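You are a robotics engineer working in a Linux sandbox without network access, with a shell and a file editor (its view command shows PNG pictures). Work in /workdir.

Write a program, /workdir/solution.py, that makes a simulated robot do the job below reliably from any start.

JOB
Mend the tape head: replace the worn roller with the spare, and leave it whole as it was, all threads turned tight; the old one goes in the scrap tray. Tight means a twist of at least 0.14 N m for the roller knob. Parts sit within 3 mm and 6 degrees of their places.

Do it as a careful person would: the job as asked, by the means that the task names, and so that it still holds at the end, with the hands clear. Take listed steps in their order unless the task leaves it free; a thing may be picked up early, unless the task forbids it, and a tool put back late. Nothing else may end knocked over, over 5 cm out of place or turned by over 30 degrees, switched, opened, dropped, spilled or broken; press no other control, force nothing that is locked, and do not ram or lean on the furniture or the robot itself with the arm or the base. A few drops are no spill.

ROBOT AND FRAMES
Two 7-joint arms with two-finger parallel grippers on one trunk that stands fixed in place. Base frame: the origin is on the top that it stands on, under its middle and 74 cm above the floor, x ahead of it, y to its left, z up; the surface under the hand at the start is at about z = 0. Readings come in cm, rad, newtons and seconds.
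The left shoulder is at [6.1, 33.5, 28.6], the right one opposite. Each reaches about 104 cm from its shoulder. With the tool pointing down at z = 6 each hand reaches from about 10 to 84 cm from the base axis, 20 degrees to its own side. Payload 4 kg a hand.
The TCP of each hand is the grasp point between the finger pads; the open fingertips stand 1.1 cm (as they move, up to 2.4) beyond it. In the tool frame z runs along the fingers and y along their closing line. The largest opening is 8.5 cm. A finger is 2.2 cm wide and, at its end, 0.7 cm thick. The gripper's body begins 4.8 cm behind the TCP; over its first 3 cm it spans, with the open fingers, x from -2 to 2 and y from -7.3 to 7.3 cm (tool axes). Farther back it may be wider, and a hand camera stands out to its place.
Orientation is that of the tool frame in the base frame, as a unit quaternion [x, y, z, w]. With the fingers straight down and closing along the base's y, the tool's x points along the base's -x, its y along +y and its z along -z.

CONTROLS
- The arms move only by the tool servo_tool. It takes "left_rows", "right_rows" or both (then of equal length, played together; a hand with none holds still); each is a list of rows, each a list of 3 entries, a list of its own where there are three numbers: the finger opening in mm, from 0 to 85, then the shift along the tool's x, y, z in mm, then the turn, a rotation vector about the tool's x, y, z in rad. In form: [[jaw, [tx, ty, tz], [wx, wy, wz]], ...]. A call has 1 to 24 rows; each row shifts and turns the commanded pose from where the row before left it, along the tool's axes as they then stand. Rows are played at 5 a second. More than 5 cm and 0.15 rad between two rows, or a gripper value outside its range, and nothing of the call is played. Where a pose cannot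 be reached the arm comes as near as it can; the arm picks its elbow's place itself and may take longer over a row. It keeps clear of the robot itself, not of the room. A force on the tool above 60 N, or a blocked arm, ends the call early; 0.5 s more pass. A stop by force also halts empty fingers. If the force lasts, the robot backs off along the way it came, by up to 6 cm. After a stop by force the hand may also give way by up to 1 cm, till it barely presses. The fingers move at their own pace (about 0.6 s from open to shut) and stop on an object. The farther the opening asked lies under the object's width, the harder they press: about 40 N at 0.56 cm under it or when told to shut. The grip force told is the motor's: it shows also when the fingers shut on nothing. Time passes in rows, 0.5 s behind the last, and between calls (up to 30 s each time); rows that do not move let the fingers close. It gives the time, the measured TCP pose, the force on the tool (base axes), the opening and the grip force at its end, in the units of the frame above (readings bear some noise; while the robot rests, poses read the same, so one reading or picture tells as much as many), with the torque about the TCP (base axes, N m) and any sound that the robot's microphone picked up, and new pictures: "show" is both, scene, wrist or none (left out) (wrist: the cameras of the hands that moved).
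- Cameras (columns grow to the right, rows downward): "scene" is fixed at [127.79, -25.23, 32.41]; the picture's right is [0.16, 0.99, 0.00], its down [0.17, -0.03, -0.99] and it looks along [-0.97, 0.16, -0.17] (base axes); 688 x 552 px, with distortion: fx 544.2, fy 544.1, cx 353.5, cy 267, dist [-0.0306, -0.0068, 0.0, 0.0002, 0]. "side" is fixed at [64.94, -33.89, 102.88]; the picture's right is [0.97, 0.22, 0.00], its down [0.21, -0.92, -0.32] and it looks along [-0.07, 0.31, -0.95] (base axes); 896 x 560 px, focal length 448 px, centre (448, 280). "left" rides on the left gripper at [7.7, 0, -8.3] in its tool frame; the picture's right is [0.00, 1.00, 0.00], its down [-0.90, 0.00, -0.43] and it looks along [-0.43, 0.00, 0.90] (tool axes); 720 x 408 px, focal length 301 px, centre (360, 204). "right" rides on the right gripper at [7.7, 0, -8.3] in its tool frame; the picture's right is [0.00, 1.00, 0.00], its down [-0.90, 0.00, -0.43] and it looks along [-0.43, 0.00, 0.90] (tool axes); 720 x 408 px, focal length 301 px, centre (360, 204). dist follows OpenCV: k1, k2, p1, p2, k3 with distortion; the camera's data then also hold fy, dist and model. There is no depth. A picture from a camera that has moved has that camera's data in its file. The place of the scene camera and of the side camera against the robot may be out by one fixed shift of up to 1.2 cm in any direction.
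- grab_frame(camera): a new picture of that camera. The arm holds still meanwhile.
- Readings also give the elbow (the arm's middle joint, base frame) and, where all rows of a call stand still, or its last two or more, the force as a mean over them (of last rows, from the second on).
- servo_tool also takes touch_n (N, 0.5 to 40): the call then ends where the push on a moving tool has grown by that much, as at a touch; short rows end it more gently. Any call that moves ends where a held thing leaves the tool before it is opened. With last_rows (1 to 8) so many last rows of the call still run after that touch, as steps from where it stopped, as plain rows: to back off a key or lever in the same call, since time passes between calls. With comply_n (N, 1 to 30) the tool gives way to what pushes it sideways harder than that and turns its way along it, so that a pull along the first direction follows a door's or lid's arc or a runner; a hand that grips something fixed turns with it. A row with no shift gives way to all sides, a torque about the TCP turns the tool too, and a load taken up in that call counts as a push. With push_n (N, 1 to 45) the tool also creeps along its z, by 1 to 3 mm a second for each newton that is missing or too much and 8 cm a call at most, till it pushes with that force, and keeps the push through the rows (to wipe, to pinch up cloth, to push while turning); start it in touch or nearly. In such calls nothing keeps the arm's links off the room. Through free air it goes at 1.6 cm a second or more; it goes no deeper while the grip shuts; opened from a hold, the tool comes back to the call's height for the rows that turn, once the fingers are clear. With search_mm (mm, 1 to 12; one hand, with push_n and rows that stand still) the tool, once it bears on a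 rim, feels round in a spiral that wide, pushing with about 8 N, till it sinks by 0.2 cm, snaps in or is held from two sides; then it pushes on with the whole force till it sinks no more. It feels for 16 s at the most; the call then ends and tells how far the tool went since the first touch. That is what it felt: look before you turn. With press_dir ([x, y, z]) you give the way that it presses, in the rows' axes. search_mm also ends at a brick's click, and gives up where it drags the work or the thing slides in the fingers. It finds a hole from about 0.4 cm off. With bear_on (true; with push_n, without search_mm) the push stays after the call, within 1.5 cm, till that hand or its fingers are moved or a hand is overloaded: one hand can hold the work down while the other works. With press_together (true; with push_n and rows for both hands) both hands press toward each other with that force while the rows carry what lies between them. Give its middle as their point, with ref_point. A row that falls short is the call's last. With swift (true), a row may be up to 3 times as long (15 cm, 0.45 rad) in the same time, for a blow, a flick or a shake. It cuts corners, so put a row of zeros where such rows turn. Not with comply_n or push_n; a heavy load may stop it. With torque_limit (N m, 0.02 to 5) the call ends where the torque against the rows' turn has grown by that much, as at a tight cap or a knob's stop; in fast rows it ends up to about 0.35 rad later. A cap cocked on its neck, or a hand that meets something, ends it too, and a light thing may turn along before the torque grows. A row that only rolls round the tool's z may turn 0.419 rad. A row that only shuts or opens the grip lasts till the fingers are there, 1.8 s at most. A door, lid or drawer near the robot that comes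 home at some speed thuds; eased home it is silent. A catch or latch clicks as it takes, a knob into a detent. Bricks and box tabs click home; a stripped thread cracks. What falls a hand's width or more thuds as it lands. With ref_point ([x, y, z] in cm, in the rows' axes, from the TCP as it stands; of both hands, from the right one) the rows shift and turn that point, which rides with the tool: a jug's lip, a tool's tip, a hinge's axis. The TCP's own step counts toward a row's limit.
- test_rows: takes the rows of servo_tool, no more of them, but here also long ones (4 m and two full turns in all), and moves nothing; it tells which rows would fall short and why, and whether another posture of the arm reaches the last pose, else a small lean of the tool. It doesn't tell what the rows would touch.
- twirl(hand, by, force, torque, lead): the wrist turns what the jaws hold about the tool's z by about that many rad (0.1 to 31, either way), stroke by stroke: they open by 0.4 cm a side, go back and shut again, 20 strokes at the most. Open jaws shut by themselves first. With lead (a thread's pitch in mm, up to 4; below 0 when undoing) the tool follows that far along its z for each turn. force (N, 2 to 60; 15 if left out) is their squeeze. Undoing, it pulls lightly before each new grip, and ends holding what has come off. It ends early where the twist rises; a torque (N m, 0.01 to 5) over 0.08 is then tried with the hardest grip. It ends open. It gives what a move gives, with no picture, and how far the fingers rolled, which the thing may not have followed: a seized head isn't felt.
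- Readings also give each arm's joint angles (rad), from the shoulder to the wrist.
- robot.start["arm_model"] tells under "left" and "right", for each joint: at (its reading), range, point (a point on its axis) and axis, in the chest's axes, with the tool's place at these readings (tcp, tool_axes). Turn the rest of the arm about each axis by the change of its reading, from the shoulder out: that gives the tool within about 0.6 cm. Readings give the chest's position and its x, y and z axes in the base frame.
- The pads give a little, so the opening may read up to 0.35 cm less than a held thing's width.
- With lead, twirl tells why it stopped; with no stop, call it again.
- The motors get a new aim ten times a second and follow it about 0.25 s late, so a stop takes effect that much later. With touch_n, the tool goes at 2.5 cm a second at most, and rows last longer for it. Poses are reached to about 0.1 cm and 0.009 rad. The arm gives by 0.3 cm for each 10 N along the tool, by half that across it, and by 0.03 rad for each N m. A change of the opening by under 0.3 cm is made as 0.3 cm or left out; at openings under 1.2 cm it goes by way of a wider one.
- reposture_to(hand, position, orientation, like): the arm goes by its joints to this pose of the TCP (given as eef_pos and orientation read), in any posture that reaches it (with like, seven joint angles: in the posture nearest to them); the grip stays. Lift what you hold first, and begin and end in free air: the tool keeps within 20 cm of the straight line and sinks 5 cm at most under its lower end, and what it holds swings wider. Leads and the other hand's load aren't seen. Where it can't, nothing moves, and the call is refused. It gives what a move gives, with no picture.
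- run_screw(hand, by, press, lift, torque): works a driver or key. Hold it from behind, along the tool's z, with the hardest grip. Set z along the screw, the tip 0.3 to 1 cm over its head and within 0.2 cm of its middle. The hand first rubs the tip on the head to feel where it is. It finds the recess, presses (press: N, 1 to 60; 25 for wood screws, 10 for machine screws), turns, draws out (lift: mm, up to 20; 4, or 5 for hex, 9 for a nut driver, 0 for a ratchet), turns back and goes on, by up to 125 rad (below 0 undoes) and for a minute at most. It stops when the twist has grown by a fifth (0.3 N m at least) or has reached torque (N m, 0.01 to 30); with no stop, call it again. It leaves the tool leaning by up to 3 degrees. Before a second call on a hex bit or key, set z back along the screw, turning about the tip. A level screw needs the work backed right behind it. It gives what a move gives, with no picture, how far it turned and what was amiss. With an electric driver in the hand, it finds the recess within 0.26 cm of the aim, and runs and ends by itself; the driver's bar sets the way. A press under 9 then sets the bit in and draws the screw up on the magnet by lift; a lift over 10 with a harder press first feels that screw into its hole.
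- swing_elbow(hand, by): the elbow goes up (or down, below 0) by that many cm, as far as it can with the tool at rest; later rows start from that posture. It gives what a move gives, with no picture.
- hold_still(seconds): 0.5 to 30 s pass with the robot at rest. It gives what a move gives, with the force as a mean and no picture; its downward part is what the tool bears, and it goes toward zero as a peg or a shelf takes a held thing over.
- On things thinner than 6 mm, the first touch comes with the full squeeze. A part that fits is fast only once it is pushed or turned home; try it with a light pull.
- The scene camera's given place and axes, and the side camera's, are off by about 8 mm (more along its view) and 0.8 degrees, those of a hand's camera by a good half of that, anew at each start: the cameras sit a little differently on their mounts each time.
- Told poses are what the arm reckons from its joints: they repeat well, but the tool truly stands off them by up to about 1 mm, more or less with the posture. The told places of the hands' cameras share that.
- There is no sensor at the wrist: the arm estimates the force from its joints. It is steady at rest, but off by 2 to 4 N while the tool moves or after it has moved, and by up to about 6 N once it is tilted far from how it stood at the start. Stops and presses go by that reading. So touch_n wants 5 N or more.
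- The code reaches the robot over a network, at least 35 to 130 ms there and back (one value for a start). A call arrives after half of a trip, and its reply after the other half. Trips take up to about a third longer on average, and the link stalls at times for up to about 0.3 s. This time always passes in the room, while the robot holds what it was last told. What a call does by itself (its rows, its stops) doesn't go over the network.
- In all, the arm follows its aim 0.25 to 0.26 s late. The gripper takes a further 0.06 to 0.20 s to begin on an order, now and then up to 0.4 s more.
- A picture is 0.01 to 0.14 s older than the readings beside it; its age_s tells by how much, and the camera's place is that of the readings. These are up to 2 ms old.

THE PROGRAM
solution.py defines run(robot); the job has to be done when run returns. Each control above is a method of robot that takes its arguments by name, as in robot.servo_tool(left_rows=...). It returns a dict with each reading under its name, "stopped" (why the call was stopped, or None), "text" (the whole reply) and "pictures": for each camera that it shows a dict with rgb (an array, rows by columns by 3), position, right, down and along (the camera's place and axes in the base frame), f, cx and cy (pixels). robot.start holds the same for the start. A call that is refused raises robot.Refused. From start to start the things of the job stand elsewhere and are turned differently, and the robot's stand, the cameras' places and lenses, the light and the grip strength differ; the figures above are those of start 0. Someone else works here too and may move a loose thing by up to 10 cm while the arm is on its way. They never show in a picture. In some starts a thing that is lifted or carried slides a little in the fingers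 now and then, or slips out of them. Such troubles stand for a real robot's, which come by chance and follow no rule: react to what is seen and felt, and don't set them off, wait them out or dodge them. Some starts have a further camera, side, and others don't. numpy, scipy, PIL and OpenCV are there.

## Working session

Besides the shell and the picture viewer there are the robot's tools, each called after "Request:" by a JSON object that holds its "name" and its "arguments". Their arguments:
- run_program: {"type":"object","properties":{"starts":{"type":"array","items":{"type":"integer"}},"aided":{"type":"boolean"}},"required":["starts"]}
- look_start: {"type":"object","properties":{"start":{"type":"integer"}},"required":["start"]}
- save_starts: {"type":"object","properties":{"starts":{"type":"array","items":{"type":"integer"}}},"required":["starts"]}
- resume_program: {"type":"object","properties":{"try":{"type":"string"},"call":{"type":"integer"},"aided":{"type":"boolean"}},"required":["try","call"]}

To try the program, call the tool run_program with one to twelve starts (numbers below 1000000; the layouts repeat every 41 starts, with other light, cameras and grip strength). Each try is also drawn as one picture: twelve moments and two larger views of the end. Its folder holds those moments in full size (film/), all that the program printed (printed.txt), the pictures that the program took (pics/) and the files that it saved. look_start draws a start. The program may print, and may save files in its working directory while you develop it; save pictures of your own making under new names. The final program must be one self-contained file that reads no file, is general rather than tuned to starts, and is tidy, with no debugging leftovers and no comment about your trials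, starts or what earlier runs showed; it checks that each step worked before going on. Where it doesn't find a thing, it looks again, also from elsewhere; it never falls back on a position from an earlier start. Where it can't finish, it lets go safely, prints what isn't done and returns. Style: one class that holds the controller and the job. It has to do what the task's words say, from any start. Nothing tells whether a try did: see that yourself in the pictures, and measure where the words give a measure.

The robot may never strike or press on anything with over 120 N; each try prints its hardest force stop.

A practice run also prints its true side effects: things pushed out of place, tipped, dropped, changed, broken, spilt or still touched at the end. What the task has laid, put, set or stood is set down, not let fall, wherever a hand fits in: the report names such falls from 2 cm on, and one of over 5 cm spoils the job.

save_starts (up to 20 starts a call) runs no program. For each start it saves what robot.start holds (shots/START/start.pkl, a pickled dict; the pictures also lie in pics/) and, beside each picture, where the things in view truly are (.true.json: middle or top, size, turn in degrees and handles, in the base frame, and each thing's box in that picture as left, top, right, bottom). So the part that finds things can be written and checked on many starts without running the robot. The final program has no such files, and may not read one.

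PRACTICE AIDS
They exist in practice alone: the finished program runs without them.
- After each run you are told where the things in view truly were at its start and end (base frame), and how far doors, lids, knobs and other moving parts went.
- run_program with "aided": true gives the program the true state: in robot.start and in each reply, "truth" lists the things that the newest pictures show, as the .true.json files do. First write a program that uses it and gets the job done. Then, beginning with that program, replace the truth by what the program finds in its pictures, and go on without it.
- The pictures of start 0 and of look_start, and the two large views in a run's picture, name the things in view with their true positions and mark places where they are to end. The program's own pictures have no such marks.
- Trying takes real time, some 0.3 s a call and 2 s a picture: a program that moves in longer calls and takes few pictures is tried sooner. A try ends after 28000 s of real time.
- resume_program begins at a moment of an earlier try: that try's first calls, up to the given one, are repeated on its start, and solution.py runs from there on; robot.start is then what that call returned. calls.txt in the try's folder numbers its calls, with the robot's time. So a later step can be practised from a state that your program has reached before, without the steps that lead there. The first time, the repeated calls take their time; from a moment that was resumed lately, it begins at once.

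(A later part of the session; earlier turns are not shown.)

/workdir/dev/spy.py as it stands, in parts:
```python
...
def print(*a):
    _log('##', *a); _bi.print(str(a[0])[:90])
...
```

```bash
cd /workdir && cat > lg.py <<'E'
"""python3 lg.py RUNDIR FROM TO [name]: compact log; name keeps only that part's truth"""
import sys,re
d,a,b=sys.argv[1],int(sys.argv[2]),int(sys.argv[3]); nm=sys.argv[4] if len(sys.argv)>4 else None
n=0
for l in open(f'runs/{d}/log.txt'):
    m=re.match(r'(\d+) (\S*) (.*)',l)
    if m:
        n=int(m[1]); st='>'.join(m[2].split('>')[-2:]); r=m[3]
        if 'settle' in m[2] and 'STOP' not in r: continue
        if st.endswith('look') and nm: r=' '.join(x for x in re.findall(r'\([^)]*\)',r) if x.startswith('('+nm))
        r=re.sub(r'servo (left_|right)=','r',r); r=re.sub(r'stopped in row (\d+) \(\w+ hand\): ',r'\1 ',r)
        if '-q' not in sys.argv: r=re.sub(r' q\[[^]]*\]','',r)
        l=f'{n} {st} {r}'
    if a<=n<=b: print(l.rstrip()[:190].replace('      ','  '))
E
for s in 0 1 5 13 19 37; do echo == $s; grep -n -B1 '^##' runs/014_start$s/log.txt | grep -v '^--' | cut -c1-60 | sed -E 's/^[0-9]+[-:]//' | awk '/^##/{print p, $0} !/^##/{p=$1}'; done; python3 lg.py 014_start0 92 150 spare
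```

```text
== 0
113 ## fit_spare: stopped in row 5 (right hand): the held th
136 ## fit_spare: stopped in row 7 (right hand): the held th
159 ## fit_spare: stopped in row 3 (right hand): the held th
find_ring ## fit_spare: the spare is not seen in the fingers
find_ring ## fit_spare: the spare is not seen in the fingers
find_ring ## fit_spare: the spare is not seen in the fingers
find_ring ## Not done: fit the spare; screw the knob tight.
== 1
find_ring ## fit_spare: the spare is not seen in the fingers
find_ring ## The knob held a twist of 0.43 N m.
find_ring ## The tape head is mended.
== 5
133 ## fit_spare: stopped in row 5 (right hand): the held th
159 ## fit_spare: stopped in row 5 (right hand): the held th
210 ## fit_spare: stopped in row 5 (right hand): the held th
find_ring ## The knob held a twist of 0.54 N m.
find_ring ## The tape head is mended.
== 13
153 ## fit_knob: the thread has not caught
find_ring ## The knob held a twist of 0.48 N m.
find_ring ## The tape head is mended.
== 19
91 ## fit_spare: the arm falls short
93 ## fit_spare: the arm falls short
95 ## fit_spare: the arm falls short
97 ## fit_spare: the arm falls short
99 ## fit_spare: the arm falls short
101 ## fit_spare: the arm falls short
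101 ## Not done: fit the spare; screw the knob tight.
== 37
find_ring ## The knob held a twist of 0.41 N m.
find_ring ## The tape head is mended.
92 hover>travel r18 t367 p[59.34,-18.01,13.91] F[-0.3,1.1,-0.2] Tz0.07 g8.51/0.0
93 inspect>look (spare,[59.8,-21.2,2.5],0,30.0)
94 hover>travel r5 t369 p[60.98,-25.98,13.97] F[-0.1,1.4,0.7] Tz-0.01 g8.51/0.1
95 inspect>look (spare,[59.8,-21.2,2.5],0,30.0)
  find_ring {top: [59.85,-21.1,5.07],axis: [-0.0,0.02,1.0],radius: 0.87}
96 hover>travel r6 t371 p[58.9,-17.19,13.99] F[1.0,-0.2,0.9] Tz0.1 g8.51/0.0
97 inspect>look (spare,[59.8,-21.2,2.5],0,30.0)
98 hover>travel r5 t373 p[60.73,-25.07,14.02] F[0.7,0.9,-0.3] Tz0.04 g8.51/0.0
99 inspect>look (spare,[59.8,-21.2,2.5],0,30.0)
  find_ring {top: [59.82,-21.11,5.02],axis: [0.01,0.01,1.0],radius: 0.88}
  stance {place: [59.82,-21.11,3.52],turn: 0.0,lean: 0.0,room: 2.42,score: 1.2}
100 pick>set_jaw r2 t374 p[60.71,-25.03,14.01] F[0.7,0.9,-0.3] Tz0.04 g5.62/0.1
101 pick>travel r5 t376 p[59.78,-21.09,9.49] F[0.6,-0.7,0.5] Tz0.24 g5.62/0.0
102 drift>look (spare,[59.8,-21.2,2.5],0,30.0)
  find_ring {top: [59.85,-21.11,5.09],axis: [0.02,0.01,1.0],radius: 0.87}
  drift 0.02
103 pick>move r12 touch=8 t379 p[59.73,-21.15,3.47] F[2.3,-1.0,0.0] Tz0.24 g5.62/0.0
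106 drift>look (spare,[59.8,-21.2,2.5],0,30.0)
  find_ring {top: [59.94,-21.04,5.15],axis: [0.03,0.02,1.0],radius: 0.86}
  drift 0.05
107 pick>set_jaw r2 t382 p[59.82,-21.11,3.48] F[1.8,-0.9,-0.3] Tz0.05 g4.52/0.0
108 pick>set_jaw r2 t383 p[59.83,-21.12,3.48] F[2.1,-1.3,0.0] Tz0.02 g3.88/1.7
109 pick>move r3 t384 p[59.82,-21.13,4.09] F[1.9,-0.8,-1.2] Tz-0.07 g3.88/1.7
110 squeeze>set_jaw r2 t386 p[59.84,-21.13,4.07] F[1.8,-0.8,-0.5] Tz-0.08 g3.88/36.9
111 pick>move r3 t387 p[59.83,-21.08,6.57] F[0.7,-0.2,-0.8] Tz0.02 g3.88/36.2
112 measure_load>look (spare,[59.7,-21.1,5.5],0,30.0)
  find_ring {top: [59.84,-20.98,8.13],axis: [0.02,0.0,1.0],radius: 0.86}
  stance {place: [41.51,-8.85,5.3],turn: 0.0,lean: 0.02,room: 1.81,score: 1.2}
113 fit_spare>travel r15 t388 p[59.82,-21.1,14.2] F[0.6,-0.5,0.8] Tz-0.05 g3.23/0.0 STOP 5 the held thing left the tool; the comma
## fit_spare: stopped in row 5 (right hand): the held thing left the tool; the commanded pose is now the measured one
114 back_off hold_ secon=1.0 t390 p[59.81,-21.1,14.19] F[0.5,-0.5,0.6] Tz-0.01 g3.23/0.0
115 back_off>set_jaw r2 t391 p[59.81,-21.1,14.19] F[0.5,-0.4,0.6] Tz-0.01 g4.64/0.1
116 inspect>set_jaw r2 t392 p[59.82,-21.1,14.19] F[0.5,-0.5,0.7] Tz-0.01 g8.51/0.0
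117 hover>travel r4 t394 p[58.91,-17.22,13.97] F[0.6,0.2,0.4] Tz0.15 g8.51/0.1
118 inspect>look (spare,[59.5,-21.2,2.5],0,28.0)
119 hover>travel r5 t396 p[60.64,-25.04,13.99] F[0.7,-0.2,-0.1] Tz0.07 g8.51/0.0
120 inspect>look (spare,[59.5,-21.2,2.5],0,28.0)
  find_ring {top: [59.52,-21.03,5.05],axis: [0.01,0.01,1.0],radius: 0.88}
121 hover>travel r5 t397 p[58.61,-17.06,13.95] F[1.4,0.2,0.5] Tz0.18 g8.51/0.2
122 inspect>look (spare,[59.5,-21.2,2.5],0,28.0)
123 hover>travel r5 t399 p[60.47,-24.92,14.03] F[0.2,-0.8,0.7] Tz0.09 g8.51/0.0
124 inspect>look (spare,[59.5,-21.2,2.5],0,28.0)
  find_ring {top: [59.55,-21.02,5.06],axis: [0.02,0.01,1.0],radius: 0.87}
  stance {place: [59.55,-21.02,3.56],turn: 0.0,lean: 0.0,room: 2.46,score: 1.2}
125 pick>set_jaw r2 t401 p[60.48,-24.93,14.03] F[0.2,-0.9,0.6] Tz0.09 g5.62/0.0
126 pick>travel r5 t402 p[59.51,-21.02,9.57] F[0.3,0.6,0.4] Tz0.07 g5.62/0.0
127 drift>look (spare,[59.5,-21.2,2.5],0,28.0)
  find_ring {top: [59.58,-20.98,5.14],axis: [0.01,0.01,1.0],radius: 0.87}
  drift 0.03
128 pick>move r13 touch=8 t406 p[59.55,-21.04,3.51] F[0.2,-0.1,0.5] Tz0.27 g5.62/0.0
129 drift>look (spare,[59.5,-21.2,2.5],0,28.0)
  find_ring {top: [59.6,-20.97,5.11],axis: [0.01,0.01,1.0],radius: 0.86}
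  drift 0.03
130 pick>set_jaw r2 t407 p[59.54,-21.06,3.64] F[0.3,0.2,0.0] Tz0.23 g4.52/0.0
131 pick>set_jaw r2 t408 p[59.54,-21.07,3.64] F[0.1,0.0,0.1] Tz0.21 g3.88/1.3
132 pick>move r2 t409 p[59.59,-20.97,4.1] F[0.2,0.1,-1.1] Tz-0.17 g3.88/1.0
133 squeeze>set_jaw r2 t411 p[59.56,-20.99,4.12] F[0.0,0.3,-0.4] Tz-0.11 g3.88/36.6
134 pick>move r3 t412 p[59.54,-20.99,6.59] F[0.5,-0.9,-1.1] Tz0.07 g3.88/36.4
135 measure_load>look (spare,[59.5,-21.1,5.4],0,28.0)
  find_ring {top: [59.5,-20.88,7.96],axis: [0.01,0.0,1.0],radius: 0.87}
  stance {place: [41.51,-8.85,5.3],turn: 0.0,lean: 0.01,room: 1.8,score: 1.2}
136 fit_spare>travel r14 t414 p[56.92,-18.52,15.95] F[0.8,0.9,0.3] Tz0.08 g3.19/0.0 STOP 7 the held thing left the tool; the comma heard: thud
## fit_spare: stopped in row 7 (right hand): the held thing left the tool; the commanded pose is now the measured one
137 back_off hold_ secon=1.0 t416 p[56.92,-18.51,15.94] F[1.0,0.5,0.5] Tz-0.01 g3.19/0.1
138 back_off>set_jaw r2 t417 p[56.92,-18.51,15.94] F[1.0,0.7,0.6] Tz-0.01 g4.6/0.0
139 inspect>set_jaw r2 t418 p[56.92,-18.51,15.93] F[1.0,0.6,0.6] Tz-0.01 g8.51/0.2
140 hover>travel r4 t420 p[55.85,-14.62,14.02] F[0.7,0.2,0.8] Tz0.27 g8.51/0.1
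141 inspect>look (spare,[55.5,-23.2,2.0],90,-61.0)
142 hover>travel r5 t422 p[58.04,-22.44,14.02] F[0.4,1.0,1.1] Tz0.33 g8.51/0.1
143 inspect>look (spare,[55.5,-23.2,2.0],90,-61.0)
  find_ring {top: [57.89,-21.49,2.87],axis: [-0.64,-0.08,0.76],radius: 0.84}
144 hover>travel r5 t424 p[50.13,-20.36,13.96] F[0.0,-0.3,-0.1] Tz-0.08 g8.51/0.1
145 inspect>look (spare,[55.5,-23.2,2.0],90,-61.0)
  fit_outline {top: [53.2,-24.35,1.92],axis: [-0.88,-0.46,0.1],ringed: False}
146 hover>travel r4 t425 p[54.66,-19.28,14.0] F[0.8,-0.9,0.6] Tz0.06 g8.51/0.1
147 inspect>look (spare,[55.5,-23.2,2.0],90,-61.0)
148 hover>travel r5 t427 p[56.15,-27.14,13.96] F[0.8,0.2,-1.0] Tz-0.14 g8.51/0.1
149 inspect>look (spare,[55.5,-23.2,2.0],90,-61.0)
  find_ring None
150 hover>travel r5 t429 p[48.49,-24.54,14.06] F[0.6,-0.2,-0.5] Tz0.16 g8.51/0.0
```

```bash
cd /workdir && wc -l main.py && sed -n 1,330p main.py
```

```text
980 main.py
"""Mends a tape head: the worn roller goes to the scrap tray and the spare takes its place.

Lengths are in cm and angles in rad. Everything is found with the hand cameras.
"""
from itertools import permutations
from types import SimpleNamespace

import cv2
import numpy as np
from scipy.ndimage import gaussian_filter1d
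from scipy.optimize import least_squares
from scipy.spatial.transform import Rotation

UP = np.array([0.0, 0.0, 1.0])
AROUND = np.linspace(0, 2 * np.pi, 48, endpoint=False)

# The loose parts. A part's pose is the centre of its top and its axis. "grip" is the TCP's height
# over the top, "ring" the radius of the bright ring on the top, "blend" the mix of red, green and
# blue in which that ring stands out, "outline" its circles as (depth under the top, radius).
ROLLER = dict(width=4.0, length=5.0, grip=-1.5, ring=0.875, blend=(0, 0, 1), outline=((0, 2.0), (5.0, 2.0)))
PARTS = {
    "knob": SimpleNamespace(width=2.85, length=1.7, grip=0.9, ring=0.56, blend=(1, -0.5, 0),
                            outline=((0, 1.0), (0.15, 1.42), (1.15, 1.42), (1.7, 0.8))),
    "spare": SimpleNamespace(**ROLLER),
    "worn roller": SimpleNamespace(**ROLLER),
}
TRAY_LENGTH, TRAY_WIDTH, TRAY_RIM, TRAY_FLOOR = 15.0, 11.0, 3.0, 0.4
LEAFLET_HEIGHT = 27.0

# The tape head, from the worn roller's axle: x toward the wiping roller, y toward the plate.
ROLLER_SPACING = 17.0
SEAT, STUD_TOP, KNOB_TOP = 1.8, 7.7, 8.6
PITCH_MM = 1.0
TIGHT = 0.14
RED_ARMS = ((2.3, 4.6, 1.8), (14.7, 4.6, 1.8))
HUB = (8.5, 11.8, 8.0)
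# Obstacles are upright cylinders: (x, y, radius, height).
HEAD_BODY = ((17, 0, 1.6, 8.6), (-1, 7.8, 0.8, 7.5), (18, 7.8, 0.8, 7.5), (8.5, 13.5, 4.7, 9.3),
             (3.6, 7.3, 1.2, 2.6), (13.4, 7.3, 1.2, 2.6), (0.3, 0.6, 1.5, 1.8), (1.8, 3.6, 1.6, 1.8),
             (15.2, 3.6, 1.6, 1.8), (-0.5, 6, 4.5, 0.8), (5.5, 6, 4, 0.8), (11.5, 6, 4, 0.8),
             (17.5, 6, 4.5, 0.8))
TRUNK = ((6, 33, 5.5, 35), (6, -33, 5.5, 35), (0, 0, 5, 10), (3.5, 0, 3, 10), (-4, 0, 3, 100))

# The arm. Fingers and hand are spheres (x, y, z, radius) in the tool frame; a finger's y counts
# from its pad.
UPPER_ARM, FOREARM, WRIST = 42.1, 31.4, 31.0
FINGER = ((0.55, 0.35, 1.5, 0.6), (-0.55, 0.35, 1.5, 0.6), (0.5, 0.6, 0.0, 0.8), (-0.5, 0.6, 0.0, 0.8),
          (0, 1.3, -1.8, 1.5), (0, 2.1, -4.0, 1.8))
HAND = ((0, 4.6, -6.8, 2.0), (0, -4.6, -6.8, 2.0), (0, 0, -7, 2.3), (0, 0, -11.5, 4.0), (7.2, 0, -10, 2.8),
        (0, 0, -17, 4.7), (0, 0, -24, 4.7), (0, 0, -31, 5.0))
TURNS = np.linspace(-2.2, 2.2, 45)
LEANS = np.linspace(-0.7, 1.4, 22)
OPEN_MM = 85.0

# Places to look from: (reach from the shoulder, bearing toward the other arm, lean).
LOOKOUTS = ((36, 0.75, -0.1), (41, 0.28, 0.0), (41, 0.28, 0.7), (55, 0.5, 0.7))
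HIGH, HOVER = 42.0, 14.0
CELLS = np.stack(np.meshgrid(np.arange(-15.0, 125), np.arange(-70.0, 70), indexing="ij"), -1)


class TapeHeadRepair:
    """The controller and the job. A step that goes wrong raises RuntimeError and is tried again."""

    def __init__(self, robot):
        self.robot = robot
        self.reading = robot.start
        self.hand = "right"
        self.jaw = OPEN_MM
        self.held = None
        self.mount_error = {"left": np.zeros(6), "right": np.zeros(6)}
        self.ring_radius = {name: part.ring for name, part in PARTS.items()}
        self.places = {}
        self.fixtures = list(TRUNK)
        self.mat = self.axle = self.wiper = self.tray = None

    # ---------------------------------------------------------------- the job

    def run(self):
        steps = (("find the tape head, the spare and the tray", self.survey),
                 ("measure the tape head", self.measure_head),
                 ("unscrew the knob", self.unscrew_knob),
                 ("set the knob aside", self.park_knob),
                 ("put the worn roller in the tray", self.scrap_worn_roller),
                 ("fit the spare", self.fit_spare),
                 ("screw the knob tight", self.fit_knob))
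        for index, (_, step) in enumerate(steps):
            if not self.attempt(step):
                print("Not done: " + "; ".join(text for text, _ in steps[index:]) + ".")
                break
        else:
            print("The tape head is mended.")
        self.attempt(self.withdraw)

    def attempt(self, step, tries=6):
        for number in range(tries):
            try:
                if number:
                    self.back_off()
                step()
                return True
            except (RuntimeError, self.robot.Refused) as trouble:
                print(f"{step.__name__}: {trouble}")
        return False

    def survey(self):
        """Looks the table over with both hands and picks the one that will do the work."""
        hands = ("left", "right")
        for self.hand in hands:
            self.move(self.level(self.pose()[0], HIGH))
        for self.hand in hands:
            self.unfold()
        views = []
        for turn in (0.0, 0.8, -0.8):
            for self.hand in hands:
                views += self.scan((turn,))
                self.travel(self.lookout(38, -0.95), 0.0, 0.0)
            head, self.tray = self.find_head(views), self.find_tray(views)
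            spares = [place for view in views for place in self.sightings(view, "spare")]
            if head and self.tray and spares:
                break
        else:
            raise RuntimeError("not everything is in view")
        self.axle, self.wiper = head
        self.places["spare"] = max(spares, key=lambda a: sum(np.linalg.norm(a - b) < 3 for b in spares))
        self.map_table(views)
        behind = self.on_head((ROLLER_SPACING / 2, 30, 0))
        self.hand = min(hands, key=lambda hand: np.linalg.norm(self.places["spare"] - self.shoulder(hand))
                        - np.linalg.norm(behind - self.shoulder(hand)))

    def measure_head(self):
        """Finds the axle, and how the camera really sits on the hand, from several views of the knob."""
        sights = []
        for turn, height, shift in ((0, 21, 0), (1.5, 17, 3), (1.5, 12.5, 0), (0, 12.5, 0),
                                    (-1.5, 12.5, 0), (-1.5, 17, -3)):
            self.travel(self.level(self.axle + shift, height), turn, 0.0)
            view = self.look()
            ring = self.find_ring([view], "knob", self.level(self.axle, KNOB_TOP))
            if ring:
                sights.append((view, self.project(view, ring.top)))
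                self.axle = self.level(self.cast(view, sights[-1][1], KNOB_TOP), 0)
        if len(sights) < 4:
            raise RuntimeError("the knob is not seen well")

        def misfit(x):
            errors = [self.project(self.mounted(view, x[:6]), x[6:]) - pixel for view, pixel in sights]
            return np.r_[np.ravel(errors) / 0.5, x[:3] / 0.4, x[3:6] / 0.008, (x[8] - KNOB_TOP) / 0.05]

        fit = least_squares(misfit, np.r_[np.zeros(6), self.level(self.axle, KNOB_TOP)], loss="soft_l1")
        if np.abs(fit.fun[:2 * len(sights)]).mean() > 2:
            raise RuntimeError("the views of the knob disagree")
        self.mount_error[self.hand], self.axle = fit.x[:6], self.level(fit.x[6:], 0)
        self.hover(self.wiper)
        view = self.look()
        ring = self.find_ring([view], "knob", self.level(self.wiper, KNOB_TOP))
        if not ring:
            raise RuntimeError("the wiping roller is not seen")
        self.wiper = self.level(self.cast(view, self.project(view, ring.top), KNOB_TOP), 0)
        self.fixtures += [(*self.on_head((x, y, 0))[:2], radius, top) for x, y, radius, top in HEAD_BODY]
        self.places["knob"] = self.places["worn roller"] = self.axle

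    def unscrew_knob(self):
        for _ in range(6):
            self.straddle_knob()
            self.act("twirl", hand=self.hand, by=-13.0, lead=-PITCH_MM)
            if self.gap() < PARTS["knob"].width + 0.4:
                break
        else:
            raise RuntimeError("the knob does not come off")
        self.squeeze("knob")
        tcp = self.pose()[0]
        if self.move(tcp + 2.5 * UP, step=0.3, touch_n=10) and self.grips("knob"):
            raise RuntimeError("the knob is still on its thread")
        self.carry("knob", self.pose()[0] - 0.5 * UP, UP)

    def park_knob(self):
        if not self.holding():
            if np.linalg.norm((self.locate("knob").top - self.axle)[:2]) > 8:
                return
            self.pick("knob")
        self.set_aside(self.axle)
        self.locate("knob")

    def scrap_worn_roller(self):
        name = "worn roller"
        if not self.holding():
            if self.places[name] is self.axle:
                self.pull_worn_roller()
            elif self.in_tray(self.locate(name)):
                return
            else:
                self.pick(name)
        self.locate_tray()
        self.put_down(self.tray.centre, TRAY_FLOOR, LEANS)
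        if not self.in_tray(self.locate(name)):
            raise RuntimeError("the worn roller is not in the tray")

    def pull_worn_roller(self):
        """Draws the roller off its axle, with a lean of the hand that also reaches into the tray."""
        name, part = "worn roller", PARTS["worn roller"]
        top = self.level(self.axle, SEAT + part.length)
        place = top + part.grip * UP
        lean = self.stance(self.level(self.tray.centre, place[2])).lean
        stance = self.stance(place, self.opening(name), lean=lean, axle=False)
        self.reach(stance, self.opening(name))
        self.squeeze(name)
        if not self.grips(name):
            raise RuntimeError("the worn roller is not in the fingers")
        if self.move(place + 1.5 * UP, step=0.3, touch_n=12) and self.grips(name):
            raise RuntimeError("the worn roller is stuck")
        self.carry(name, top + self.pose()[0] - place, UP)
        self.move(place + 8 * UP, step=0.8)

    def fit_spare(self):
        name, part = "spare", PARTS["spare"]
        if not self.holding() and self.seated(self.locate(name)):
            return
        self.fetch(name, 0.55)
        stance = self.stance(self.level(self.axle, SEAT + part.length + part.grip), self.opening(name),
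                             lean=self.upright_lean(), axle=False, load=False)
        self.travel(stance.place + 9 * UP, stance.turn, stance.lean)
        self.align(STUD_TOP + 0.6)
        self.lower_to(SEAT - 0.3, 6)
        if self.load_pose()[0][2] - part.length > STUD_TOP - 1.5:
            self.play([0.0] * 3, push_n=6, search_mm=5, press_dir=(-UP @ self.pose()[1]).tolist())
            self.lower_to(SEAT - 0.3, 6)
        if self.load_pose()[0][2] - part.length > SEAT + 0.4:
            self.lower_to(SEAT - 0.3, 14, comply_n=4)
        self.measure_load()
        if self.load_pose()[0][2] - part.length > SEAT + 1.5:
            raise RuntimeError("the spare does not go on the axle")
        self.release()
        if not self.seated(self.locate(name)):
            raise RuntimeError("the spare is not seated")

    def fit_knob(self):
        if self.holding() or not self.on_axle(self.locate("knob")):
            self.start_thread()
        for _ in range(6):
            self.straddle_knob()
            if self.act("twirl", hand=self.hand, by=13.0, lead=PITCH_MM, torque=0.3):
                break
        twist = self.snug_knob()
        knob = self.locate("knob")
        if not self.on_axle(knob) or knob.top[2] > KNOB_TOP + 0.2:
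            raise RuntimeError("the knob is not down on its seat")
        if twist < 1.5 * TIGHT:
            raise RuntimeError("the knob is not tight")
        print(f"The knob held a twist of {twist:.2f} N m.")

    def start_thread(self):
        """Sets the knob on the stud and turns it till a light pull shows that the thread has caught."""
        self.fetch("knob", 0.1)
        self.travel(self.level(self.axle, 13.0), 1.5, 0.0)
        self.align(STUD_TOP + 0.4)
        self.lower_to(STUD_TOP - 1.0, 5)
        self.play([0.2] * 15, push_n=4)
        if not self.move(self.pose()[0] + 0.6 * UP, step=0.1, touch_n=7) or not self.holding():
            raise RuntimeError("the thread has not caught")
        self.set_jaw(self.opening("knob"))
        self.held, self.places["knob"] = None, self.axle

    def snug_knob(self):
        """Turns the knob against its stop in small steps and returns the twist that it bore."""
        self.straddle_knob()
        self.squeeze("knob")
        twists = []
        while len(twists) < 30 and self.grips("knob") and (len(twists) < 4 or np.mean(twists[-4:]) < 2.5 * TIGHT):
            self.play([0.03])
            twists.append(self.reading[self.hand + "_torque"][2])
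        self.set_jaw(self.opening("knob"))
        return max((np.mean(twists[k:k + 4]) for k in range(len(twists) - 3)), default=0.0)

    def straddle_knob(self):
        """Brings the open fingers round the knob on the axle."""
        place = self.level(self.axle, KNOB_TOP + PARTS["knob"].grip)
        if np.linalg.norm(self.pose()[0] - place) > 1.5:
            stance = SimpleNamespace(place=place, turn=0.0, lean=0.0)
            self.reach(stance, self.opening("knob"))
        self.set_jaw(self.opening("knob"))
        self.travel(place, 0.0, 0.0, heights=(0,))
        self.settle(place, self.attitude(place, 0.0, 0.0))

    def withdraw(self):
        if self.holding():
            self.set_aside(self.pose()[0])
        self.back_off()
        self.travel(self.lookout(41, 0.0), 0.0, 0.0)

    def on_axle(self, pose):
        return np.linalg.norm((pose.top - self.axle)[:2]) < 0.35 and pose.axis[2] > np.cos(0.15)

    def seated(self, pose):
        return self.on_axle(pose) and abs(pose.top[2] - PARTS["spare"].length - SEAT) < 0.3

    def in_tray(self, pose):
        offset = np.abs((pose.top - pose.axis * PARTS["worn roller"].length / 2 - self.tray.centre) @ self.tray.axes)
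        return offset[0] < TRAY_LENGTH / 2 - 1 and offset[1] < TRAY_WIDTH / 2 - 1 and offset[2] < 3.5

    # ---------------------------------------------------------------- picking up and setting down

    def fetch(self, name, most_lean):
        """Takes a part so that it is upright while the hand leans by no more than most_lean."""
        for _ in range(6):
            if not self.holding():
                self.pick(name)
            if abs(self.upright_lean()) <= most_lean:
                return
            self.set_aside(self.pose()[0])
        raise RuntimeError(f"the {name} cannot be taken upright")

    def pick(self, name):
        """Takes a loose part, standing or fallen, and looks again on the way in case it has moved."""
        part = PARTS[name]
        for _ in range(5):
            pose = self.locate(name)
            stance = self.grasp_stance(name, pose)
            self.set_jaw(self.opening(name))
            self.travel(stance.place + 6 * UP, stance.turn, stance.lean)
            if pose.ringed and self.drift(name, pose) > 0.4:
                continue
            if self.move(stance.place, step=0.5, touch_n=8):
                self.move(stance.place + 6 * UP)
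                continue
            self.settle(stance.place, self.attitude(stance.place, stance.turn, stance.lean))
            if pose.ringed and self.drift(name, pose) > 0.4:
                self.move(stance.place + 6 * UP)
                continue
            self.set_jaw(10 * part.width + 5)
            self.set_jaw(10 * part.width - 2)
            self.carry(name, pose.top, pose.axis)
```

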